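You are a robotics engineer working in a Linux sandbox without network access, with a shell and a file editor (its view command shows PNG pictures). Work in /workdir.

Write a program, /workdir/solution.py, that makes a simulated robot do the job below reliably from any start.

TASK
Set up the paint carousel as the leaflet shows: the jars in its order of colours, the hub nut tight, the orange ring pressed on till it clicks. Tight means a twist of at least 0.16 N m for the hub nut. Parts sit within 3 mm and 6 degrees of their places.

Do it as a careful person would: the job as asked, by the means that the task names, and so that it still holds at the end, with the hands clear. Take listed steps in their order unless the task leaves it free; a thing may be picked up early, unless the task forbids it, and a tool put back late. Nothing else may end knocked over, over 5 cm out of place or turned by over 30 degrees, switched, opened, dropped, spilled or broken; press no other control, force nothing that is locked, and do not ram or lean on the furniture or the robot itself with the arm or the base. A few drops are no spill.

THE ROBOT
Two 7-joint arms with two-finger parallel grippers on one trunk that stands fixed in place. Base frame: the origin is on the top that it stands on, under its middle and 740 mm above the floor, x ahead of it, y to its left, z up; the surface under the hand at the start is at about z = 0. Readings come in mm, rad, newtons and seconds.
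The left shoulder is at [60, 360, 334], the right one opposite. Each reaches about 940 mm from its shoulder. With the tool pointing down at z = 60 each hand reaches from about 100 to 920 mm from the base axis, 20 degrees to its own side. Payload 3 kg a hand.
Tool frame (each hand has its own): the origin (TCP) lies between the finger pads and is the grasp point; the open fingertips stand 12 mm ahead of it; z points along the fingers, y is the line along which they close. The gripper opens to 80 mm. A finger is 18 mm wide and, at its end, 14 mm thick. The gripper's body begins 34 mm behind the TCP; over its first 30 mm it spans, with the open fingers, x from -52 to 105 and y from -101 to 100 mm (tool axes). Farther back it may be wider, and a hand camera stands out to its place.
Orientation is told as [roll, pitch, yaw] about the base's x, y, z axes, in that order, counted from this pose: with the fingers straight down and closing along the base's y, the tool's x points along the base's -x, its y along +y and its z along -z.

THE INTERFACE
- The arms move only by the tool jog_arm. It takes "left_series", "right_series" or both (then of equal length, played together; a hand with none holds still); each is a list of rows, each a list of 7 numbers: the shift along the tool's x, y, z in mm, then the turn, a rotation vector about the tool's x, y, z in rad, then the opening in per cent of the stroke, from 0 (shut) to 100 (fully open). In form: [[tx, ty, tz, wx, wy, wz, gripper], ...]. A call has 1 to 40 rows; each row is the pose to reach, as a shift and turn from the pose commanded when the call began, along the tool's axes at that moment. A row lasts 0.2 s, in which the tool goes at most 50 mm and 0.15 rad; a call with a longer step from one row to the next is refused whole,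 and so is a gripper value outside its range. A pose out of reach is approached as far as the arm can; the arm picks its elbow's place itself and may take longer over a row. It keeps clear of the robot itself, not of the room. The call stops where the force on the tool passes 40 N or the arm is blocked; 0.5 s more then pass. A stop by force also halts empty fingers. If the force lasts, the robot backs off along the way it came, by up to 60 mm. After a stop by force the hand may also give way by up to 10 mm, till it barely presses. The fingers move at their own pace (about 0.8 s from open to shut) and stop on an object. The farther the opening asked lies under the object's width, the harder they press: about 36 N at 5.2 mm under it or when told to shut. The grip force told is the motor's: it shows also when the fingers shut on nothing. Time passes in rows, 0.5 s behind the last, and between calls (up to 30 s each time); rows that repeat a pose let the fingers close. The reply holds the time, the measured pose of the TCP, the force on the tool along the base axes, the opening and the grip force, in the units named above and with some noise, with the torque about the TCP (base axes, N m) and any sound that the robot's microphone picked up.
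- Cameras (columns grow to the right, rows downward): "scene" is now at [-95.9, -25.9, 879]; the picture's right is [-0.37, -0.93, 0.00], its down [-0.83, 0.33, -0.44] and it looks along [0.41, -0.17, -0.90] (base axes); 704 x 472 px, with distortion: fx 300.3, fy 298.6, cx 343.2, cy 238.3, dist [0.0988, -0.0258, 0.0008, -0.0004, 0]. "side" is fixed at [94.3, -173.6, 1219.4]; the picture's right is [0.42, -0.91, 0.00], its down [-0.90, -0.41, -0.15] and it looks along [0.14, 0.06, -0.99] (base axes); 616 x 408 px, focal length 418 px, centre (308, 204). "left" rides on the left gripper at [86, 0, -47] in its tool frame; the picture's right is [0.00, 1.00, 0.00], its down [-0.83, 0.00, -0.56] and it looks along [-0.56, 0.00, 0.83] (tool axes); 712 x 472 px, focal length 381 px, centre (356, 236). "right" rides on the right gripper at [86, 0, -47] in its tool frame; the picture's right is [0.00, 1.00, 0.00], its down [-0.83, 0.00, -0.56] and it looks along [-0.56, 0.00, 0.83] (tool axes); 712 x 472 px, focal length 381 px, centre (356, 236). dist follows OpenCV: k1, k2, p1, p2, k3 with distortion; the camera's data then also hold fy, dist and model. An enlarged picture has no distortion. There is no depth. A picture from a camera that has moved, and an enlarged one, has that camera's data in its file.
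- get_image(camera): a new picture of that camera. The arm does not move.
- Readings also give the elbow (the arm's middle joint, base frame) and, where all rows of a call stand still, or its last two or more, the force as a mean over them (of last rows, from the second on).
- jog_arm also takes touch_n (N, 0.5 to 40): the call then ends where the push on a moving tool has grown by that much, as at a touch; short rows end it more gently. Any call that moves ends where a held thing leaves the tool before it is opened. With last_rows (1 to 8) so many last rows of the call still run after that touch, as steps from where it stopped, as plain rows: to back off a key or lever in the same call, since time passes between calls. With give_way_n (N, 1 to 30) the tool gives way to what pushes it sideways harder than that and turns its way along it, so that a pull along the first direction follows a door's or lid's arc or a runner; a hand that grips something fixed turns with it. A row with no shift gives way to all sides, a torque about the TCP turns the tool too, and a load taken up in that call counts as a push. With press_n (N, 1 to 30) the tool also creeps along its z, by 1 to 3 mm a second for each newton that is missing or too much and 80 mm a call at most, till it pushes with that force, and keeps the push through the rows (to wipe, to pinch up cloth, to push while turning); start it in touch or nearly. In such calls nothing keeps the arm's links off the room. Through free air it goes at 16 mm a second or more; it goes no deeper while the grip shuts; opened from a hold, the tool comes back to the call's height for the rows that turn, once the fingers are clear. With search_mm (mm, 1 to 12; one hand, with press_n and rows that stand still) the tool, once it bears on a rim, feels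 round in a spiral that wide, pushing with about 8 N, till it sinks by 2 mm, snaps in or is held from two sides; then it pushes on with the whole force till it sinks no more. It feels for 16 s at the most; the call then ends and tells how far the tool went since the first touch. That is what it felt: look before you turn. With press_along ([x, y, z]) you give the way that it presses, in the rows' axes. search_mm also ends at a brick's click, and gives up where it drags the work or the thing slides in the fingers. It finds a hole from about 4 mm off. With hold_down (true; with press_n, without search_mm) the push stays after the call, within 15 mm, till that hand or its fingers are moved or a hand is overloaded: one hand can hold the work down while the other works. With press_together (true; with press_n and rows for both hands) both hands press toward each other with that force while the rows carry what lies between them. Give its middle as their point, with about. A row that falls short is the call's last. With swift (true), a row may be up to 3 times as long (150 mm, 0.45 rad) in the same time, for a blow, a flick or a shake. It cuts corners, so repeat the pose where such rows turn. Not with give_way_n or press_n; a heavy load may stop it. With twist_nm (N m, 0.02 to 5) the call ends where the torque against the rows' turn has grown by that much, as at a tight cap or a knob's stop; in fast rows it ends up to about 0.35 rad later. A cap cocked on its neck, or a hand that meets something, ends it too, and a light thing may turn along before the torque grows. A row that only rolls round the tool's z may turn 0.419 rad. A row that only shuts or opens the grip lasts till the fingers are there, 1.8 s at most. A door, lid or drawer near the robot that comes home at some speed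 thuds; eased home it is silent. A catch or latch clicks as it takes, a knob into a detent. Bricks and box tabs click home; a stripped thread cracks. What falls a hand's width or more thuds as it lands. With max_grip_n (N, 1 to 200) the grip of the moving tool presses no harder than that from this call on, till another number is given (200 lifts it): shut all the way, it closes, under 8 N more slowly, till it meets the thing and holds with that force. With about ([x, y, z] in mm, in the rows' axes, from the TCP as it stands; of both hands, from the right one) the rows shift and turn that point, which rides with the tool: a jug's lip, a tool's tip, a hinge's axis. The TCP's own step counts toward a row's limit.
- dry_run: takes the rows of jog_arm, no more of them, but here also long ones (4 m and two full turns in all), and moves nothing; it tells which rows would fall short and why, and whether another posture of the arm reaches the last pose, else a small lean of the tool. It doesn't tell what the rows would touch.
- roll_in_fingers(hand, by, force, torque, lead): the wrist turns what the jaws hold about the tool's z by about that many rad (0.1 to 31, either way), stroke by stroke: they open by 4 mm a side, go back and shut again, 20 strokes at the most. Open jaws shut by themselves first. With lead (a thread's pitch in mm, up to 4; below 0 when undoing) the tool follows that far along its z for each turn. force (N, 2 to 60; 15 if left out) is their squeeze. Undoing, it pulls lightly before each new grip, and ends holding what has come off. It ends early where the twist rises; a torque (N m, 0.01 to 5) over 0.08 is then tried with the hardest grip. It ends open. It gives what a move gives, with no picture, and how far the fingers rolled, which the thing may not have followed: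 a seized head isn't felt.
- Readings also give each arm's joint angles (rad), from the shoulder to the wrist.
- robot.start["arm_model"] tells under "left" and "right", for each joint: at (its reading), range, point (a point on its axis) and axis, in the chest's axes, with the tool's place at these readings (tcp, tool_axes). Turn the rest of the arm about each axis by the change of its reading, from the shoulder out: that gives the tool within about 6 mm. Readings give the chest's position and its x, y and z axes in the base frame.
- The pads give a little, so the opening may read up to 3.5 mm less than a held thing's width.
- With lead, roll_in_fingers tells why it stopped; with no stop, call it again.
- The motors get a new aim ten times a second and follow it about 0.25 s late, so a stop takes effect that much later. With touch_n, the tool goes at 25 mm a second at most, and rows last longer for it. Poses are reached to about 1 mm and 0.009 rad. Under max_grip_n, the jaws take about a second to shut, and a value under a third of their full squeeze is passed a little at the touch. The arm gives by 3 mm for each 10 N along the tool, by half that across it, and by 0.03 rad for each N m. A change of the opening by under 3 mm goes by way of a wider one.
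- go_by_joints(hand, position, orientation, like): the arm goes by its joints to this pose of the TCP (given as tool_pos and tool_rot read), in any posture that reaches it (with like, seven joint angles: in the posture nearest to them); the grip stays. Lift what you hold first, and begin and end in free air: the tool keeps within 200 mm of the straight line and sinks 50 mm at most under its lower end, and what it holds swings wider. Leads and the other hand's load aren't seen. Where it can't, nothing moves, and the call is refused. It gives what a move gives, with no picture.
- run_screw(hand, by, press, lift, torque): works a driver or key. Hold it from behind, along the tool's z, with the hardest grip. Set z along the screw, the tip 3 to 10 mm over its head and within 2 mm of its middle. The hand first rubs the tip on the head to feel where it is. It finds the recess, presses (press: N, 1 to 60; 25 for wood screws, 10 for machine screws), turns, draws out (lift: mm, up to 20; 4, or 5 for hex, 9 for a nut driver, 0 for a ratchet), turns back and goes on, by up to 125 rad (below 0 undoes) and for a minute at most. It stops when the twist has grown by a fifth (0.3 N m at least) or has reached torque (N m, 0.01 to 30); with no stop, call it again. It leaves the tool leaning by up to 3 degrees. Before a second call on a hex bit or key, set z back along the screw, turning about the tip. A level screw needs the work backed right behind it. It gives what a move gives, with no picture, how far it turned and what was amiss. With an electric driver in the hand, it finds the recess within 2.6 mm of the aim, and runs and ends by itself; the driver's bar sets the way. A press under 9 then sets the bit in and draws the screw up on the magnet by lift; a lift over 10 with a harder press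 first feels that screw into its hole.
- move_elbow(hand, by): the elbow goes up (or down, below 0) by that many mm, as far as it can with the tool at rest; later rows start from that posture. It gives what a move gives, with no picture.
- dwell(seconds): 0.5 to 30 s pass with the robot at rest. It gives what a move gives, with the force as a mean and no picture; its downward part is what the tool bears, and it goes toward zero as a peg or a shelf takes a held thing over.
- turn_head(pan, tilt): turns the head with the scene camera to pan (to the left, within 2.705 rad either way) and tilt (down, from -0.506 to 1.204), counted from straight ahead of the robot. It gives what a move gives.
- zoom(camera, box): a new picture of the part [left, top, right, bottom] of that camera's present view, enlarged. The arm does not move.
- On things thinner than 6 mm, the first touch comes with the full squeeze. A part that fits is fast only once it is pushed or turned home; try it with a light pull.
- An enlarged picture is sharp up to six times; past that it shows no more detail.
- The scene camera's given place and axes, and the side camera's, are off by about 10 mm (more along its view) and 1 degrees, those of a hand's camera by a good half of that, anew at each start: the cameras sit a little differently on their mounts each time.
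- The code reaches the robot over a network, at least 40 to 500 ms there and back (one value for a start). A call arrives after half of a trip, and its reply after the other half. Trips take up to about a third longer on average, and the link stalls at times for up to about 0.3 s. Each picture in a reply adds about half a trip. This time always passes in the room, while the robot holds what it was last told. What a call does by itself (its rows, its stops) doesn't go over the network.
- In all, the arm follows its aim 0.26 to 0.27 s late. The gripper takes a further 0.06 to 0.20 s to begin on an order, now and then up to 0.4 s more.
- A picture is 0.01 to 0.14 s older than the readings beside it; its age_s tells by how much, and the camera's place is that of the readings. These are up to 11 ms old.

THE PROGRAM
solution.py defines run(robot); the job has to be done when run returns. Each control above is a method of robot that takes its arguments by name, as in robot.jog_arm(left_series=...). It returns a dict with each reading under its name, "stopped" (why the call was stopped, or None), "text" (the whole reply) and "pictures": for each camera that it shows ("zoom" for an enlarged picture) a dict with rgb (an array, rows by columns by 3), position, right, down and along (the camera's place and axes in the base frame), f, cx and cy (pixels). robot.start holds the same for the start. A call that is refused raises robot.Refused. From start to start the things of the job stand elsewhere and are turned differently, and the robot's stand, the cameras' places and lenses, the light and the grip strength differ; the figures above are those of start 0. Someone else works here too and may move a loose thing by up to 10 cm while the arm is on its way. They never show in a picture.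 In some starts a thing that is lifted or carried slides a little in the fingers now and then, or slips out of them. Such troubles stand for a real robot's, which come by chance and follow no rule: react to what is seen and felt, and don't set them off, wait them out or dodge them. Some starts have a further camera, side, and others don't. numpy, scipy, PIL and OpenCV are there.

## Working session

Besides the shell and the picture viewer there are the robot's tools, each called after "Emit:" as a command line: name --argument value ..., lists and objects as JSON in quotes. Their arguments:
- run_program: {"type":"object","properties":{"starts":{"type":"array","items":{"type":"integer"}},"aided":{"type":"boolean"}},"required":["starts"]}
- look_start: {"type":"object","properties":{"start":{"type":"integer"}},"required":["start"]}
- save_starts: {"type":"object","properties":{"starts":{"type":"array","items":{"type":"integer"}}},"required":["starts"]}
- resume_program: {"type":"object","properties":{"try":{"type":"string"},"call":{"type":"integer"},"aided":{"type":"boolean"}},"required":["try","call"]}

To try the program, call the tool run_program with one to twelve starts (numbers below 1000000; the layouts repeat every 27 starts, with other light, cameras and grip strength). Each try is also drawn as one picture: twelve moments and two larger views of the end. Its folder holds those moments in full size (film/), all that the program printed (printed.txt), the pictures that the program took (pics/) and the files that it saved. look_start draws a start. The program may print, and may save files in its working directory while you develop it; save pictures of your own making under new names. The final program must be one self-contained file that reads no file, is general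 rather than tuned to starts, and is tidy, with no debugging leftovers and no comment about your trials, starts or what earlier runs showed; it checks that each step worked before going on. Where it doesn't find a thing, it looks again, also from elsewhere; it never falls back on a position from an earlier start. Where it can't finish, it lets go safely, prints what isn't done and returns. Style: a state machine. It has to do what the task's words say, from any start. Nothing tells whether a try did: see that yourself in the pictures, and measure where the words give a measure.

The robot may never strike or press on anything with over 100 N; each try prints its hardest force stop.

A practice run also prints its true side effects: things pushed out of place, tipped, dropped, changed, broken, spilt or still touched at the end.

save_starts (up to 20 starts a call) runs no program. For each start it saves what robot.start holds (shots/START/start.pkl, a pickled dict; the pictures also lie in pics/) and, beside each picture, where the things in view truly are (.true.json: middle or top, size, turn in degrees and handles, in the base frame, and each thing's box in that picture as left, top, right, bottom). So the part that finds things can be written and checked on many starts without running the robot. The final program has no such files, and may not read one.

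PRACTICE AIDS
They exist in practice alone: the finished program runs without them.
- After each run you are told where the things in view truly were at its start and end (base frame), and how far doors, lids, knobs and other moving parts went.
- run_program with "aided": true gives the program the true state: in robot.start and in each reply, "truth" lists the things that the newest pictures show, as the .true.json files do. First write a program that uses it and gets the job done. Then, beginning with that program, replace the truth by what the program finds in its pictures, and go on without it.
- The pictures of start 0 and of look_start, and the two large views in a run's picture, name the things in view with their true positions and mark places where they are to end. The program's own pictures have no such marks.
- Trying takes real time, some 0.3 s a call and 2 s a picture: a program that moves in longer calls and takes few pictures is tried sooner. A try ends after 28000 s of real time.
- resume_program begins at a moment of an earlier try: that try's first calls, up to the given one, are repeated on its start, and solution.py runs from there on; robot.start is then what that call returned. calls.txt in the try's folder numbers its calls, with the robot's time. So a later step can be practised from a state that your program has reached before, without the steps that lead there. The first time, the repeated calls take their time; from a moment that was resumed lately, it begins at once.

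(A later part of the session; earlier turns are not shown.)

```bash
cd /workdir && cat src/d_vision.py src/e_find.py
```

```text
# ---------------------------------------------------------------- pictures

CAMERA_PLACE = np.array([86.0, 0.0, -47.0])  # in the tool's frame
CAMERA_AIM = np.array([-0.5627, 0.0, 0.8267])
MOUNT_PLAY = np.array([12.0, 12.0, 30.0, 12.0, 12.0, 12.0])  # how freely a mount's fit may stray


def finger_shape(opening):
    """The two fingers in the tool's frame."""
    return Shape([Box((-x, side * (opening / 2 + inner), z0), (x, side * (opening / 2 + outer), z1))
                  for side in (-1, 1)
                  for x, inner, outer, z0, z1 in ((9, 0, 14.5, -6, 12), (10.5, 2, 21, -15, -6),
                                                  (10.5, 9, 26, -34, -15))])


class Lens:
    """What is learned about a hand's camera: how it sits on its mount, how it shows the table."""

    def __init__(self):
        self.mount = Pose([0, 0, 0])
        self.table = None


class View:
    """One picture of a hand's camera. Colours are `tones`: logarithms, relative to the table,
    of (green, red / green, blue / green)."""

    def __init__(self, picture, tool, opening, lens):
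        axes = np.array([picture["right"], picture["down"], picture["along"]], float).T
        self.nominal = Pose(tool.world(CAMERA_PLACE), Rotation.from_matrix(axes).as_matrix())
        self.tool, self.lens = tool, lens
        self.fingers = Body(finger_shape(opening), tool)
        self.focus, self.centre = picture["f"], np.array([picture["cx"], picture["cy"]]) - 0.5
        self.image = cv2.GaussianBlur(picture["rgb"].astype(np.float32), (0, 0), 0.7)
        self.size = np.array(self.image.shape[1::-1])
        self.clear = 1 - self.cover([self.fingers], 6)
        self.tones = self.measure_tones()
        chroma = norm(self.tones[..., 1:] / np.float32([0.06, 0.07]))
        self.table = np.clip(2 - chroma, 0, 1) * np.clip(5 + 5 * self.tones[..., 0], 0, 1)

    def measure_tones(self):
        red, green, blue = cv2.split(np.log(self.image + 6))
        tones = cv2.merge([green, red - green, blue - green])
        sample = tones[::4, ::4][self.clear[::4, ::4] > 0]
        if self.lens.table is None:
            self.lens.table = self.commonest_warm_tone(sample)
        like = sample[norm(sample[:, 1:] - self.lens.table[1:]) < 0.05]
        if len(like) > 0.03 * len(sample):
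            self.lens.table = np.float32([np.percentile(like[:, 0], 60), *self.lens.table[1:]])
        return tones - self.lens.table

    @staticmethod
    def commonest_warm_tone(sample):
        bright = sample[sample[:, 0] > np.percentile(sample[:, 0], 70) - 0.35]
        warmth = bright[:, 1] - bright[:, 2]
        guesses = bright[warmth >= np.percentile(warmth, 40)][::50]
        support = [(norm(bright[::5, 1:] - guess[1:]) < 0.03).sum() for guess in guesses]
        return np.median(bright[norm(bright[:, 1:] - guesses[np.argmax(support), 1:]) < 0.05], 0)

    @property
    def camera(self):
        return self.nominal * self.lens.mount

    def project(self, points):
        d = self.camera.local(points)
        return d[..., :2] / np.maximum(d[..., 2:], 1) * self.focus + self.centre

    def on_level(self, pixels, z):
        camera, pixels = self.camera, np.asarray(pixels, float)
        rays = np.concatenate([(pixels - self.centre) / self.focus, np.ones_like(pixels[..., :1])], -1)
        rays = rays @ camera.R.T
        return camera.p + rays * (z - camera.p[2]) / np.minimum(rays[..., 2:], -0.05)

    def scale(self, point):
        """Millimetres per pixel there."""
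        return max(self.camera.local(point)[2], 30) / self.focus

    def cover(self, bodies, grow=0):
        """A mask of the pixels that these bodies cover."""
        mask = np.zeros(self.size[::-1], np.uint8)
        for body in bodies:
            for solid in body.shape.solids:
                points = body.pose.world(solid.skin())
                points = points[self.camera.local(points)[:, 2] > 5]
                if len(points) > 2:
                    hull = cv2.convexHull(np.int32(np.round(self.project(points))))
                    cv2.fillConvexPoly(mask, hull, 1)
        return cv2.dilate(mask, np.ones((2 * grow + 1,) * 2, np.uint8)).astype(np.float32)

    @staticmethod
    def read(layer, pixels):
        grid = np.float32(pixels).reshape(-1, pixels.shape[-2], 2)
        values = cv2.remap(layer, grid, None, cv2.INTER_LINEAR)
        return values.reshape(pixels.shape[:-1] + layer.shape[2:])

    def shows(self, points, blockers=()):
        """Which points lie in the picture with nothing known in front of them."""
        pixels = self.project(points)
        seen = ((pixels > 4) & (pixels < self.size - 5)).all(1)
        for body in [self.fingers, *blockers]:
            seen &= ~body.hides(points, self.camera.p)
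        return seen

    def find_edges(self, points, tangents, reach, layer=None):
        """The nearest strong edge within `reach` pixels across each point of a curve:
        its pixel, its normal and whether there is one."""
        pixels = self.project(points)
        along = unit(self.project(points + 0.1 * tangents) - pixels)
        normals = along[:, ::-1] * [1, -1]
        offsets = np.arange(-reach - 1, reach + 1.01, 0.5)
        line = pixels[:, None] + offsets[:, None] * normals[:, None]
        layer = self.image if layer is None else 100 * layer
        profile = sum(self.read(layer, line + k * along[:, None]) for k in (-1.5, 0, 1.5)) / 3
        slope = norm((profile[:, 2:] - profile[:, :-2]).reshape(len(points), len(offsets) - 2, -1))
        offsets = offsets[1:-1]
        best = np.clip((slope * np.exp(-0.5 * (offsets / reach) ** 2)).argmax(1), 1, len(offsets) - 2)
        before, peak, after = (slope[np.arange(len(points)), best + k] for k in (-1, 0, 1))
        shift = 0.5 * (before - after) / np.minimum(before - 2 * peak + after, -1e-6)
        found = (peak >= before) & (peak >= after) & (peak > 4)
        return pixels + (offsets[best] + 0.5 * np.clip(shift, -1, 1))[:, None] * normals, normals, found


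Fit = namedtuple("Fit", "pose quality count")
SLIDE, SLIDE_AND_SPIN, IN_SPACE = (0, 1), (0, 1, 5), (0, 1, 2, 3, 4)


def nudged(pose, change, about):
    """The pose shifted by change[:3] and turned by change[3:] / 50 in the frame `about`."""
    turn = turned(about.R @ change[3:] / 50)
    return Pose(about.p + about.R @ change[:3] + turn @ (pose.p - about.p), turn @ pose.R)


def gather_edges(view, shape, pose, reach, blockers=(), layer=None):
    """Matches a shape's edges with the picture's; also tells how many were looked for."""
    points, tangents = shape.edges(pose.local(view.camera.p))
    seen = view.shows(pose.world(points), blockers)
    if seen.sum() < 8:
        return None
    points, scale = points[seen], view.scale(pose.world(points[seen].mean(0)))
    pixels, normals, found = view.find_edges(pose.world(points), tangents[seen] @ pose.R.T,
                                             max(2.0, reach / scale), layer)
    return view, points[found], pixels[found], normals[found], scale, len(points)


def edge_gaps(matches, pose):
    return np.concatenate([((view.project(pose.world(points)) - pixels) * normals).sum(1) * scale
                           for view, points, pixels, normals, scale, _ in matches])


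def softened(gaps, scale):
    """The gaps with the wild ones made harmless to a least-squares fit."""
    return np.sign(gaps) * scale * np.sqrt(np.log1p((gaps / scale) ** 2))


def edge_quality(matches, pose):
    limits = np.concatenate([np.full(len(m[1]), 0.45 + 0.6 * m[4]) for m in matches])
    count = sum(m[5] for m in matches)
    return Fit(pose, (np.abs(edge_gaps(matches, pose)) < limits).sum() / count, count)


def fit_pose(views, shape, pose, freedoms, reaches=(4, 2, 1), blockers=(), about=None):
    """Moves a shape along those freedoms (x, y, z, turns about them; in the frame `about`,
    else level at its middle) until its edges lie on the pictures' edges."""
    select = np.eye(6)[list(freedoms)]
    for reach in reaches:
        matches = [m for m in (gather_edges(v, shape, pose, reach, blockers) for v in views) if m]
        if not matches:
            return Fit(pose, 0.0, 0)
        frame, start = about or Pose(Body(shape, pose).middle), pose

        def gaps(x):
            return np.append(softened(edge_gaps(matches, nudged(start, x @ select, frame)), reach / 4), 0.05 * x)

        x = least_squares(gaps, np.zeros(len(select)), max_nfev=8).x
        pose = nudged(start, x @ select, frame)
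    return edge_quality(matches, pose)


def fit_mount(views, lens, base, blockers=()):
    """Fits a camera's mount and the base's pose together to that camera's pictures of the base."""
    plate = Shape([BASE.solids[0]])
    stages = [(plate, reach) for reach in (22, 14, 8)] + [(BASE, reach) for reach in (4, 3, 2, 1.5, 1, 1)]
    mount, spin = np.zeros(6), np.eye(6)[list(SLIDE_AND_SPIN)]
    for shape, reach in stages:
        start = base
        hiding = [Body(Shape(BASE.solids[1:]), base), *blockers] if shape is plate else blockers
        matches = [gather_edges(v, shape, base, reach, hiding, v.table if shape is plate else None)
                   for v in views]
        matches = [m for m in matches if m]
        if not matches:
            return Fit(base, 0.0, 0)

        def gaps(x):
            lens.mount = Pose(x[:3], turned(x[3:6] / 500))
            pose = nudged(start, x[6:] @ spin, Pose(start.p))
            return np.append(softened(edge_gaps(matches, pose), reach / 4), reach * x[:6] / MOUNT_PLAY)

        x = least_squares(gaps, np.append(mount, [0, 0, 0]), max_nfev=12).x
        gaps(x)
        mount, base = x[:6], nudged(start, x[6:] @ spin, Pose(start.p))
    return edge_quality(matches, base)

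# ---------------------------------------------------------------- finding things

class Grid:
    """A level grid over the part of the table that some views show (rows along x)."""

    def __init__(self, views, step):
        corners = np.concatenate([v.on_level(np.array([[0, 0], [0, 1], [1, 0], [1, 1]]) * v.size, 0)
                                  for v in views])
        low = np.clip(corners.min(0)[:2], (-80, -900), (700, 700))
        high = np.clip(corners.max(0)[:2], low + 100, (860, 900))
        self.step, self.low = step, low
        self.xy = np.stack(np.meshgrid(*map(np.arange, low, high, (step, step)), indexing="ij"), -1)

    def points(self, z):
        return np.dstack([self.xy, np.full(self.xy.shape[:2], z)])

    def blend(self, views, z, layer):
        """The mean over the views of layer(view) at that height, scaled to -1..1; 0 if unseen."""
        total, weight = 0.0, 1e-3
        for view in views:
            pixels = view.project(self.points(z))
            seen = view.read(view.clear, pixels)
            total, weight = total + seen * (2 * view.read(np.float32(layer(view)), pixels) - 1), weight + seen
        return total / weight

    def mean_over(self, values, zone, reach, yaw):
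        """At each cell, the mean of values over zone(x, y), turned by yaw and put on that cell."""
        steps = np.arange(-int(reach / self.step), int(reach / self.step) + 1) * self.step
        x, y = np.meshgrid(steps, steps, indexing="ij")
        kernel = np.float32(zone(np.cos(yaw) * x + np.sin(yaw) * y, np.cos(yaw) * y - np.sin(yaw) * x))
        return cv2.filter2D(np.float32(values), -1, kernel / kernel.sum(), borderType=cv2.BORDER_CONSTANT)

    def best_match(self, pattern, reach, yaws, allowed=True):
        """The pose where the zones of a pattern [(values, zone)] all agree best, and how well."""
        best = -1.0, None
        for yaw in yaws:
            means = np.array([self.mean_over(values, zone, reach, yaw) for values, zone in pattern])
            score = np.where(allowed, (means.mean(0) + means.min(0)) / 2, -1)
            cell = np.unravel_index(score.argmax(), score.shape)
            if score[cell] > best[0]:
                best = score[cell], Pose([*self.xy[cell], 0], spun(yaw))
        return best

    def away_from(self, bodies, margin):
        points = self.points(3.0)
        return np.all([body.distance(points) > margin for body in bodies] or [True], 0)


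def strip(x0, x1, y0, y1):
    return lambda x, y: (x >= x0) & (x <= x1) & (y >= y0) & (y <= y1)


def annulus(r0, r1):
    return lambda x, y: (np.hypot(x, y) >= r0) & (np.hypot(x, y) <= r1)


def without(zone, hole):
    return lambda x, y: zone(x, y) & ~hole(x, y)


def is_table(view):
    return view.table


def is_grey(view):
    """Neutral things are bluer than the tan table."""
    return (norm(view.tones[..., 1:] - [-0.12, 0.25]) < 0.17) * (1 - view.table)


def is_dark(view):
    return (view.tones[..., 0] < -0.45) * is_grey(view)


def is_paper(view):
    return (view.tones[..., 0] > -1.0) * (1 - view.table)


def find_base(views):
    grid = Grid(views, 5.0)
    grey, table = grid.blend(views, 5, is_grey), grid.blend(views, 0, is_table)
    pattern = [(grey, strip(-70, 70, -210, -70)), (grey, strip(-70, 70, -70, 70)),
               (table, without(strip(-104, 104, -244, 104), strip(-84, 84, -224, 84))),
               (grid.blend(views, 45, is_dark), strip(-45, 45, -45, 45))]
    score, pose = grid.best_match(pattern, 270, np.arange(-np.pi, np.pi, np.pi / 30))
    return pose if score > 0.4 else None


def fitted_card(views, foot, width, height, lean):
    shape = Shape([Box((0, -width / 2, 0), (2, width / 2, height))],
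                  bulk=[Box((0, -width / 2, -60), (140, width / 2, height))])
    guesses = [foot * Pose([0, y, 0], turned([0, lean, 0])) for y in range(-90, 91, 15)]
    fits = [fit_pose(views, shape, guess, SLIDE_AND_SPIN, (10, 4)) for guess in guesses]
    return Body(shape, max(fits, key=lambda fit: fit.quality).pose)


def find_cards(views, known):
    """The cards, first by the line where each stands on the table."""
    grid, cards = Grid(views, 4.0), []
    paper, table = grid.blend(views, 0, is_paper), grid.blend(views, 0, is_table)
    for width, height, lean in CARDS:
        half, free = width / 2, grid.away_from(known + cards, 12)
        ends = without(strip(-10, 12, -half - 30, half + 30), strip(-20, 20, -half - 8, half + 8))
        pattern = [(table, strip(-24, -2, -half, half)), (table, ends),
                   (np.where(free, paper, -1), strip(2, 24, -half, half))]
        score, foot = grid.best_match(pattern, half + 40, np.arange(-0.8, 0.81, 0.04))
        if score > 0.3:
            cards.append(fitted_card(views, foot, width, height, lean))
    return cards


def tone_at(views, points, blockers=()):
    """The typical tone of these points in the views that show most of them, or None."""
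    tones = []
    for view in views:
        seen = view.shows(points, blockers)
        if seen.mean() > 0.5:
            tones.append(np.median(view.read(view.tones, view.project(points[seen])), 0))
    return np.median(tones, 0) if tones else None


def red_dot_angle(views, centre):
    """Where the red dot of a level turntable lies, from the colours of its four dots."""
    angles = np.arange(120) * np.pi / 60
    points = centre + norm(DOTS[0, :2]) * heading(angles) + 5 * UP
    contrast = np.zeros((120, 3))
    for view in views:
        seen = view.shows(points)
        if seen.sum() > 20:
            tones = view.read(view.tones, view.project(points[seen]))
            contrast[seen] += tones - np.median(tones, 0)
    dots = unit(np.array([TONES[colour] for colour in DOT_COLOURS]) - TONES["white"])
    score = sum(np.roll(contrast @ dot, -30 * k + near) for k, dot in enumerate(dots) for near in (-2, 0, 2))
    return angles[score.argmax()]


def find_turntable(views, known):
    grid = Grid(views, 4.0)
    pattern = [(grid.blend(views, 8, is_grey), annulus(25, 105)),
               (grid.blend(views, 3, is_table), annulus(122, 140)),
               (grid.blend(views, 32, is_dark), annulus(0, 18))]
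    score, pose = grid.best_match(pattern, 145, [0.0], grid.away_from(known, 60))
    if score < 0.35:
        return None
    pose = fit_pose(views, Shape(TURNTABLE.solids), pose, SLIDE, (10, 5, 2)).pose
    fit = fit_pose(views, TURNTABLE, Pose(pose.p, spun(red_dot_angle(views, pose.p))), SLIDE_AND_SPIN, (2, 1.5, 1))
    return fit.pose if fit.quality > 0.3 else None


# For each round kind of part: the circles (radius, height) that mark it from above,
# and where its colour is read (radii, height).
ROUND_KINDS = {
    "jar": ([(17.7, 42)], ((5, 9, 13), 42)),
    "cup": ([(26, 56)], ((20, 25), 56)),
    "ring": ([(30, 14), (16, 14)], ((21, 25), 14)),
    "bearing": ([(24, 12), (13, 12)], ((17, 20), 12)),
    "nut": ([(16, 18), (16, 18), (5, 18)], ((9, 12), 18)),
    "scrubber": ([(19.6, 4)], ((9, 13, 17), 6)),
}
MOST_DOUBT = 7.0


def kind_of(name):
    return "jar" if name in JARS else name


def face_points(name):
    """Points of a part's upper face, in its own frame."""
    if name == "sponge":
        return np.array([(x, y, 26.0) for x in (-18, -9, 0, 9, 18) for y in (-11, 0, 11)])
    radii, z = ROUND_KINDS[kind_of(name)][1]
    return joined(circle(r, z, count=12) for r in radii)[0]


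class Slopes:
    """The directions of a picture's edges, laid on level planes."""

    def __init__(self, view, grid):
        self.view, self.grid, self.planes = view, grid, {}
        blur = 0.35 * grid.step / view.scale(view.on_level(view.centre, 20))
        self.image = cv2.GaussianBlur(np.sqrt(view.image), (0, 0), blur)

    def plane(self, z):
        if z not in self.planes:
            pixels = self.view.project(self.grid.points(z))
            level = self.view.read(self.image, pixels)
            gx, gy = (cv2.Scharr(level, -1, *order) / 32 for order in ((0, 1), (1, 0)))
            xx, yy, xy = (cv2.transform(a * b, np.ones((1, 3))) for a, b in ((gx, gx), (gy, gy), (gx, gy)))
            weight = cv2.erode(self.view.read(self.view.clear, pixels), None) / (xx + yy + 0.08)
            self.planes[z] = (xx - yy) * weight, 2 * xy * weight
        return self.planes[z]

    def roundness(self, radius, z):
        """At each cell, how well the edges follow a circle around it at that height."""
        step = self.grid.step
        reach = int(radius / step + 3)
        x, y = np.mgrid[-reach:reach + 1, -reach:reach + 1] * step
        shell = np.exp(-0.5 * ((np.hypot(x, y) - radius) / (0.6 * step)) ** 2)
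        shell, double = np.float32(shell / shell.sum()), np.float32(2 * np.arctan2(y, x))
        return sum(cv2.filter2D(values, -1, shell * wave(double))
                   for values, wave in zip(self.plane(z), (np.cos, np.sin)))


def peaks(grid, score, least, most):
    top = (score >= cv2.dilate(score, np.ones((9, 9), np.uint8))) & (score > least)
    return grid.xy[top][np.argsort(-score[top])[:most]]


def sponge_guesses(view, known):
    grid, inside = Grid([view], 3.0), strip(-24, 24, -17, 17)
    like = grid.blend([view], 26, lambda view: tone_gap(view.tones, "sponge") < 1.7)
    pattern = [(like, inside), (0.5 - like / 2, without(strip(-31, 31, -24, 24), inside))]
    free = grid.away_from(known, 10)
    for _ in range(2):
        score, pose = grid.best_match(pattern, 40, np.arange(18) * np.pi / 18, free)
        if score < 0.3:
            return
        yield pose
        free = free & (norm(grid.xy - pose.p[:2]) > 35)


def guesses_in(view, kinds, known):
    """(kind, pose) of what may be a part in one picture."""
    grid = Grid([view], 1.8)
    slopes, free = Slopes(view, grid), grid.away_from(known, 10)
    for kind in kinds:
        if kind == "sponge":
            yield from ((kind, pose) for pose in sponge_guesses(view, known))
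        else:
            score = np.mean([slopes.roundness(r, z) for r, z in ROUND_KINDS[kind][0]], 0)
            yield from ((kind, Pose([*xy, 0])) for xy in peaks(grid, score * free, 0.3, 16))


def on_table(views, shape, pose):
    """The share of the ground around a standing part that looks like the table."""
    points, body = pose.world(circle(shape.radius + 9, 0, count=32)[0]), Body(shape, pose)
    values = [view.read(view.table, view.project(points))[view.shows(points, [body])] for view in views]
    return max([v.mean() for v in values if len(v) > 5], default=0.0)


def is_bare(views, spot, radius):
    """Whether some view shows nothing but table around that spot."""
    rings = np.array([spot + circle(share * radius, 0, count=24)[0] for share in (0.2, 0.6, 1)])
    return any(view.shows(rings[-1]).all() and view.read(view.table, view.project(rings)).mean(1).min() > 0.85
               for view in views)


def level_freedoms(name):
    return SLIDE_AND_SPIN if name in ("sponge", "turntable") else SLIDE


Sighting = namedtuple("Sighting", "kind pose quality tone")


def sightings(views, names, known):
    """What stands upright on the table, apart from the `known` bodies, and may be one of these parts."""
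    found = []
    for view in views:
        for kind, guess in guesses_in(view, sorted({kind_of(name) for name in names}), known):
            kin = [name for name in names if kind_of(name) == kind]
            tone = tone_at([view], guess.world(face_points(kin[0])), known)
            if (tone is None or min(tone_gap(tone, name) for name in kin) > 5
                    or any(s.kind == kind and s.quality > 0.5 and norm(s.pose.p - guess.p) < 5 for s in found)):
                continue
            shape, near = SHAPES[kin[0]], [body for body in known if body.distance(guess.p) < 150]
            fit = fit_pose(views, shape, guess, level_freedoms(kind), (4, 3, 2), near)
            if fit.quality > 0.3 and on_table(views, shape, fit.pose) > 0.3:
                found.append(Sighting(kind, fit.pose, fit.quality, tone))
    return found


def named(found, names, believed):
    """Gives the sightings their names, each name and each spot once: {name: pose}."""
    spots = []
    for sighting in sorted(found, key=lambda s: -s.quality):
        spot = next((spot for spot in spots if norm(spot[0].pose.p - sighting.pose.p) < 30), None)
        spot.append(sighting) if spot else spots.append([sighting])

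    def doubt(name, sighting):
        if sighting.kind != kind_of(name):
            return np.inf
        stayed = name in believed and norm(believed[name].p - sighting.pose.p) < 6
        return tone_gap(sighting.tone, name) + 8 * (1 - sighting.quality) - 2 * stayed

    doubts = np.array([[min(MOST_DOUBT, *(doubt(name, s) for s in spot)) for spot in spots] for name in names])
    return {names[i]: min(spots[j], key=lambda s: doubt(names[i], s)).pose
            for i, j in zip(*linear_sum_assignment(doubts)) if doubts[i, j] < MOST_DOUBT}
```

```bash
cd /workdir && cat src/f_arm.py src/g_room.py
```

```text
# ---------------------------------------------------------------- the arms

class Trouble(Exception):
    """A step did not go as planned."""


def subdivided(path, step, turn=0.13):
    """The poses after the first of a path, at most `step` and `turn` apart."""
    poses = []
    for a, b in zip(path, path[1:]):
        rotation = rotvec_of(a.R.T @ b.R)
        count = int(max(norm(b.p - a.p) / step, norm(rotation) / turn)) + 1
        poses += [Pose(a.p + share * (b.p - a.p), a.R @ turned(share * rotation))
                  for share in np.arange(1, count + 1) / count]
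    return poses


def offset(a, b):
    """How far apart two poses are: distance and angle."""
    return norm(a.p - b.p), norm(rotvec_of(a.R.T @ b.R))


def camera_pose(target, distance, yaw, pitch=0.0):
    """The tool's pose from which its camera looks at that point."""
    axes = tool_axes(0, pitch, yaw)
    return Pose(target - axes @ (distance * CAMERA_AIM + CAMERA_PLACE), axes)


class Arm:
    """One arm with its gripper and camera."""

    STROKE = 80.0
    WRIST_MIDDLE, WRIST_SPAN = -0.785, 2.86  # of the left arm; the right one is its mirror image

    def __init__(self, robot, side):
        self.robot, self.side, self.reply = robot, side, robot.start
        self.sign = 1 if side == "left" else -1
        self.shoulder = np.array([60.0, 360.0 * self.sign, 0.0])
        self.rest = self.from_polar([484, 1.05 * self.sign, 410, 0, 0, 0])
        self.lens, self.aim, self.sounds = Lens(), self.STROKE, []

    def read(self, name):
        return np.array(self.reply[f"{self.side}_{name}"])

    @property
    def pose(self):
        return Pose(self.read("tool_pos"), tool_axes(*self.read("tool_rot")))

    @property
    def opening(self):
        return float(self.read("opening"))

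    @property
    def free_turn(self):
        """How far the wrist can still turn clockwise."""
        return self.WRIST_SPAN + self.sign * (self.read("joint angles")[6] - self.WRIST_MIDDLE)

    def polar(self, pose):
        """Radius and azimuth about the shoulder, height, roll, pitch and the wrist's turn."""
        d, (roll, pitch, yaw) = pose.p - self.shoulder, tool_angles(pose.R)
        azimuth = bearing_of(d)
        return np.array([norm(d[:2]), azimuth, d[2], roll, pitch,
                         wrap(yaw - azimuth, self.WRIST_MIDDLE * self.sign)])

    def from_polar(self, polar):
        radius, azimuth, z, roll, pitch, wrist = polar
        return Pose(self.shoulder + radius * heading(azimuth) + z * UP, tool_axes(roll, pitch, wrist + azimuth))

    def swing(self, stops):
        """A path round the shoulder, after the first of these poses; the wrist stays within its range."""
        path, polars = [], [self.polar(stop) for stop in stops]
        for a, b in zip(polars, polars[1:]):
            count = int(max(abs(b[1] - a[1]) / 0.4, abs(b[5] - a[5]) / 1.5)) + 1
            path += [self.from_polar(a + (b - a) * (k + 1) / count) for k in range(count)]
        return path

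    def series(self, rows):
        return {f"{self.side}_series": [[*map(float, row), 100 * self.aim / self.STROKE] for row in rows]}

    def rows_through(self, poses):
        rows, turn, back = [], np.zeros(3), self.pose.inverse()
        for pose in poses:
            local = back * pose
            ways = rotvec_of(local.R) + 2 * np.pi * np.arange(-1, 2)[:, None] * unit(rotvec_of(local.R))
            turn = ways[norm(ways - turn).argmin()]
            rows.append([*local.p, *turn])
        return rows

    def note(self, reply):
        self.reply = reply
        self.sounds += re.findall(r"heard: (.*)", reply["text"])
        return reply["stopped"]

    def jog(self, rows, **options):
        """Plays rows of shift and turn; returns why they stopped early, if they did."""
        return self.note(self.robot.jog_arm(**self.series(rows), **options))

    def rehearse(self, path):
        try:
            return self.robot.dry_run(**self.series(self.rows_through(path)))["text"]
        except self.robot.Refused:
            return "it would fall short"

    def can_follow(self, path):
        return "fall short" not in self.rehearse(path)

    def can_reach(self, pose):
        """Whether any posture reaches that pose."""
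        verdict = self.rehearse([pose])
        return "fall short" not in verdict or "another posture of the arm reaches" in verdict

    def jump(self, pose):
        """Goes to a pose by the joints, into the posture with the elbow upright, if it can."""
        radius, azimuth, z, _, _, wrist = self.polar(pose)
        shoulder, elbow = (radius - 470) / 370 - (z - 190) / 800, 2.45 - (radius - 470) / 245 - (z - 190) / 800
        like = [-azimuth * self.sign, shoulder, 0, elbow, 0, np.pi - shoulder - elbow, wrist * self.sign]
        try:
            self.note(self.robot.go_by_joints(hand=self.side, position=pose.p.tolist(), like=[float(q) for q in like],
                                              orientation=tool_angles(pose.R).tolist()))
        except self.robot.Refused:
            return False
        return offset(self.pose, pose)[0] < 10

    def follow(self, path, step=42.0, **options):
        """Moves along a path; returns why it stopped early, if it did."""
        while path:
            poses = subdivided([self.pose, *path], step)
            now, path = poses[:38], poses[38:]
            stopped = self.jog(self.rows_through(now + now[-1:]), **options)
            if stopped:
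                return stopped
            distance, angle = offset(self.pose, now[-1])
            if distance > 12 or angle > 0.06:
                raise Trouble(f"the {self.side} arm fell short of its aim")
        return None

    def go(self, path, step=42.0, **options):
        stopped = self.follow(path, step, **options)
        if stopped:
            raise Trouble(f"the {self.side} arm was stopped: {stopped}")

    def lower(self, pose, back=UP):
        """Feels its way to a pose, in stages that take out the arm's error; tells how far short it ended."""
        for rise, step in ((30, 10.0), (13, 5.0), (0, 2.0)):
            stage = pose.shifted(rise * back)
            if (self.pose.p - stage.p) @ back > 1 and self.follow([stage], step, touch_n=4):
                break
        return (self.pose.p - pose.p) @ back

    def twist(self, angle, pitch=0.0, step=0.25, **options):
        """Turns clockwise about the tool's z, sinking as along a thread of that pitch."""
        angles = np.linspace(0, angle, int(abs(angle) / step) + 2)[1:]
        return self.jog([(0, 0, pitch * a / (2 * np.pi), 0, 0, a) for a in [*angles, angle, angle]], **options)

    def press(self, force, **options):
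        """Pushes down with that force, on the spot."""
        if self.pose.R[2, 2] > -0.999:
            options["press_along"] = [float(v) for v in -UP @ self.pose.R]
        return self.jog([np.zeros(6)] * 8, press_n=force, **options)

    def open(self, width):
        self.aim = min(width, self.STROKE)
        self.jog([np.zeros(6)])

    def shut(self, force):
        self.aim = 0.0
        self.jog([np.zeros(6)] * 2, max_grip_n=force)

    def look(self):
        picture = self.robot.get_image(camera=self.side)["pictures"][self.side]
        return View(picture, self.pose, self.opening, self.lens)

# ---------------------------------------------------------------- the room

HAND = Shape([Box((-20, -102, -110), (20, 102, -34)), Box((-53, -18, -82), (-20, 18, -45)),
              Box((20, -15, -83), (112, 15, -44)), Box((-25, -103, -155), (25, 103, -113)),
              Cylinder(50, -215, -108), Cylinder(70, -370, -215)])
MAST = Shape([Cylinder(50, 0, 30), Box((-40, -25, 30), (72, 25, 104)),
              Cylinder(22, 104, 200, (-16, 0)), Cylinder(24, 200, 320, (-36, 0))])
ARM_FOOT = Shape([Box((-160, -98, 0), (5, 98, 20)), Cylinder(78, 0, 400)])
ROBOT = [Body(MAST, Pose([0, 0, 0]))] + [Body(ARM_FOOT, Pose([60, y, 0])) for y in (-360, 360)]

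TRAVEL_HEIGHT = 185.0  # of the tool; what it holds then passes over the shaft and the jars
HOVER = 62.0  # over a grasp or a release, where the camera checks it


def hand_points(opening):
    return np.concatenate([finger_shape(min(opening, Arm.STROKE)).skin, HAND.skin])


def clearance(path, points, bodies, enough=25.0):
    """How near these points of the tool come to the bodies along a path, up to `enough`."""
    swept = np.concatenate([pose.world(points) for pose in path[:1] + subdivided(path, 22.0, 0.2)])
    gap = enough if swept[:, 2].min() > 1.5 else 0.0
    for body in bodies:
        reach = np.hypot(body.shape.radius, body.shape.height / 2) + gap
        near = swept[norm(swept - body.middle) < reach]
        if len(near):
            gap = min(gap, body.distance(near).min())
    return gap


class Room:
    """Where things are believed to be, and which parts are mounted."""

    def __init__(self):
        self.base, self.cards, self.parts, self.mounted = None, [], {}, set()

    def fixed(self):
        return ROBOT + self.cards + ([Body(BASE, self.base)] if self.base else [])

    def body(self, name):
        return Body(SHAPES[name], self.parts[name])

    def bodies(self, but=()):
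        return self.fixed() + [self.body(name) for name in self.parts if name not in but]

    def waiting(self):
        return [name for name in STEPS if name not in self.mounted]

    def place_of(self, name):
        """Where the leaflet wants a part; the jars go by the turntable as it sits."""
        if name not in JARS:
            return self.base * PLACES[name]
        index = JARS.index(name)
        turntable = self.parts["turntable"] if "turntable" in self.mounted else self.place_of("turntable")
        return turntable * Pose(SOCKETS[index], spun(index * np.pi / 6))

    def carousel(self):
        """The shape of the turntable with the jars that it holds."""
        jars = [Cylinder(17.4, 16, 46.5, SOCKETS[JARS.index(name)], face=True) for name in JARS if name in self.mounted]
        return Shape(TURNTABLE.solids + jars, TURNTABLE.marks)

    def turn_carousel(self, pose):
        self.parts["turntable"] = pose
        self.parts.update({name: self.place_of(name) for name in JARS if name in self.mounted})

    def will_be_covered(self, name, arms):
        """Whether the carousel will be in the way of the hands when this part's turn comes."""
        part, turn = self.body(name), STEPS.index(name)
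        distance = norm(part.pose.p - self.base.p)
        if distance > 240 or distance < TURNTABLE.radius + part.shape.radius + 6:
            return distance <= 240
        bodies = ([Body(SHAPES[other], self.place_of(other)) for other in STEPS[:turn]]
                  + self.bodies(but=STEPS[:turn + 1]))
        hand = hand_points(GRIPS[kind_of(name)].wide)
        return not any(cost < 9 for arm in arms
                       for cost, _ in rated(arm, grasps(name, part.pose, 0.0), hand, bodies))

    def nearest_loose(self, point, but):
        """The small loose part that is nearest to a point, if one is near enough to hinder a hand."""
        distances = {name: self.body(name).distance(point) for name in self.waiting()
                     if name in self.parts and name not in (*but, "turntable")}
        return min((name for name in distances if distances[name] < 170), key=distances.get, default=None)

    def free_spots(self, name, arm, arms, views):
        """Bare places on the table where `arm` can set a part down and it is easily taken up again."""
        radius, place = SHAPES[name].radius, self.place_of(name).p
        spots = np.array([(x, y, 0.0) for x in range(120, 600, 20) for y in range(-660, 661, 20)])
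        room = np.min([body.distance(spots + 4 * UP) for body in self.bodies(but=[name])], 0) - radius
        tall = np.min([body.distance(spots + 60 * UP) for body in ROBOT + self.cards], 0)
        free = ((room > 34) & (tall > 75) & (norm(spots - self.base.p) > 165 + radius)
                & (norm(spots - self.parts[name].p) > 40))
        costs = [reach_cost(arm, spot) + min(reach_cost(a, spot) + reach_cost(a, place) for a in arms)
                 + 60 / gap + norm(spot - place) / 500 for spot, gap in zip(spots[free], np.minimum(room[free], 70))]
        best = []
        for spot in spots[free][np.argsort(costs)]:
            if len(best) < 4 and all(norm(spot - other) > 70 for other in best) and is_bare(views, spot, radius + 28):
                best.append(spot)
        return best


# ---------------------------------------------------------------- planning

TILTS = (0.0, 0.3, -0.15, 0.6, -0.3, 0.85, 1.1)  # of the tool, its camera's side up

# From the travel height down to the grasp; from that height to over the release; the part's pose at the end.
Move = namedtuple("Move", "ladder route goal")


def ladders(arm, pose, back):
    """Ways down to a pose from the travel height: straight, from farther out, from ahead."""
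    hover = pose.shifted(HOVER * back)
    top = hover.at_height(max(TRAVEL_HEIGHT, hover.p[2] + 1))
    outward = unit((pose.p - arm.shoulder) * [1, 1, 0])
    return [[top.shifted(shift), hover, pose] for shift in (0 * UP, 90 * outward, 100 * LEVEL[0])]


def routes(arm, start, end):
    """The stops between two poses at the travel height or over it: direct, or turning in the open."""
    a, b = arm.polar(start), arm.polar(end)
    azimuth = arm.sign * np.clip(arm.sign * (a[1] + b[1]) / 2, -0.7, 0.9)
    return [end], [arm.from_polar([460, azimuth, max(a[2], b[2], 230), *pose[3:]]) for pose in (a, b)] + [end]


def find_route(arm, before, put, points, bodies):
    """A clear route to over `put` that the arm can go, with its way down, after the path `before`."""
    start = before[-1] if before else arm.pose
    for top, hover, _ in ladders(arm, put, UP):
        for stops in routes(arm, start, top):
            route = arm.swing([start] + stops) + [hover]
            if clearance([start] + route, points, bodies) > 5 and arm.can_follow(before + route + [put]):
                return route
    return None


def reach_cost(arm, wrist):
    """How ill it suits the arm to have its wrist over that point."""
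    radius, inward = norm((wrist - arm.shoulder)[:2]), -arm.sign * bearing_of(wrist - arm.shoulder)
    if not 215 < radius < 900:
        return np.inf
    return max(340 - radius, 0) / 20 + max(radius - 650, 0) / 80 + 4 * max(inward - 1.15, 0)


def awkwardness(arm, pose):
    """How far from its ease a pose takes the arm; infinite where it is not worth asking."""
    radius, _, _, _, pitch, wrist = arm.polar(pose)
    twist = abs(wrist - Arm.WRIST_MIDDLE * arm.sign)
    if radius > 930:
        return np.inf
    return reach_cost(arm, pose.world(-250 * UP)) + 4 * max(twist - 2.3, 0) + 0.15 * twist + 3 * abs(pitch)


def grasps(name, pose, tilt):
    """Poses of the tool that hold a standing part."""
    height = max(GRIPS[kind_of(name)].height, 2.5 + 12 * np.cos(tilt) + 9 * abs(np.sin(tilt)))
    count = 2 if name == "sponge" else 24
    return [Pose(pose.world(height * UP), tool_axes(0, tilt, pose.yaw + k * 2 * np.pi / count)) for k in range(count)]


def rated(arm, poses, points, bodies, back=None):
    """(cost, pose) of those poses that the hand can come to, the best first."""
    options = []
    for pose in poses:
        cost = awkwardness(arm, pose)
        if cost < np.inf:
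            gap = clearance([pose, pose.shifted(HOVER * (-pose.R[:, 2] if back is None else back))], points, bodies)
            if gap > 3:
                options.append((cost + 40 / gap, pose))
    return sorted(options, key=lambda option: option[0])


def turns_of(pose, count):
    return [pose * Pose([0, 0, 0], spun(k * 2 * np.pi / count)) for k in range(count)]


def apart_from(body, others):
    """The other bodies, but for those that this one rests on."""
    return [other for other in others if other.distance(body.skin()).min() > 4]


class Planner:
    """Finds how one arm takes a part from where it is to one of some goals."""

    def __init__(self, arm, room, name, goals):
        self.arm, self.name, self.part, self.goals = arm, name, room.body(name), goals
        self.others, grip = room.bodies(but=[name]), GRIPS[kind_of(name)]
        self.open_hand, self.loose_hand = hand_points(grip.wide), hand_points(grip.loose)
        self.beside = [apart_from(Body(self.part.shape, goal), self.others) for goal in goals]
        self.put_costs, self.reachable = {}, {}

    @staticmethod
    def key(pose):
        return tuple(np.round(np.append(pose.p / 4, 20 * pose.R[:2])).astype(int))

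    def can_reach(self, pose):
        if self.key(pose) not in self.reachable:
            self.reachable[self.key(pose)] = self.arm.can_reach(pose)
        return self.reachable[self.key(pose)]

    def puts(self, pick, held):
        """(cost, the tool's pose, goal) of the releases that go with a grasp, the best first."""
        options, arm = [], self.arm
        for goal, beside in zip(self.goals, self.beside):
            put = goal * held.inverse()
            if self.key(put) not in self.put_costs:
                rating = rated(arm, [put], self.loose_hand, beside, UP)
                self.put_costs[self.key(put)] = rating[0][0] if rating else np.inf
            wrist = arm.polar(put)[5]
            cost = self.put_costs[self.key(put)] + 0.15 * abs(wrist - arm.polar(pick)[5])
            if self.name == "nut":  # its first turn onto the thread has to be a long one
                cost += 2 * max(Arm.WRIST_MIDDLE * arm.sign + 1.8 - wrist, 0)
            if cost < np.inf:
                options.append((cost, put, goal))
        return sorted(options, key=lambda option: option[0])

    def picks(self, tilt):
        """(cost, grasp, its releases), the best first."""
        options = []
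        for cost, pick in rated(self.arm, grasps(self.name, self.part.pose, tilt), self.open_hand, self.others):
            puts = self.puts(pick, pick.inverse() * self.part.pose)
            if puts:
                options.append((cost + puts[0][0], pick, puts))
        return sorted(options, key=lambda option: option[0])

    @property
    def is_crowded_out(self):
        """Whether there are grasps, but no room for the hand at the goals."""
        return bool(self.put_costs) and min(self.put_costs.values()) == np.inf

    def route_for(self, before, held, puts):
        """A route to one of the best releases and its goal, or None."""
        load = np.concatenate([self.loose_hand, held.world(self.part.shape.skin)])
        for _, put, goal in itertools.islice((option for option in puts[:12] if self.can_reach(option[1])), 3):
            route = find_route(self.arm, before, put, load, self.others)
            if route:
                return route, goal
        return None

    def search(self, picks, travel, visits=4):
        """Takes the hand over a grasp from which the whole move can be made, and returns that move."""
        for _, pick, puts in picks:
            if not (self.can_reach(pick) and any(self.can_reach(put) for _, put, _ in puts[:12])):
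                continue
            held, back = pick.inverse() * self.part.pose, -pick.R[:, 2]
            for top, hover, _ in ladders(self.arm, pick, back):
                lift = [pick.shifted(5 * back), hover, top]
                if (clearance([hover, top], self.open_hand, self.others) > 5
                        and clearance(lift, held.world(self.part.shape.skin), apart_from(self.part, self.others)) > 2
                        and self.can_reach(top) and travel(top) and self.arm.can_follow([hover, pick])):
                    found = self.route_for([hover, pick, hover, top], held, puts)
                    if found:
                        return Move([top, hover, pick], *found)
                    break
            visits -= 1
            if not visits:
                break
        return None
```

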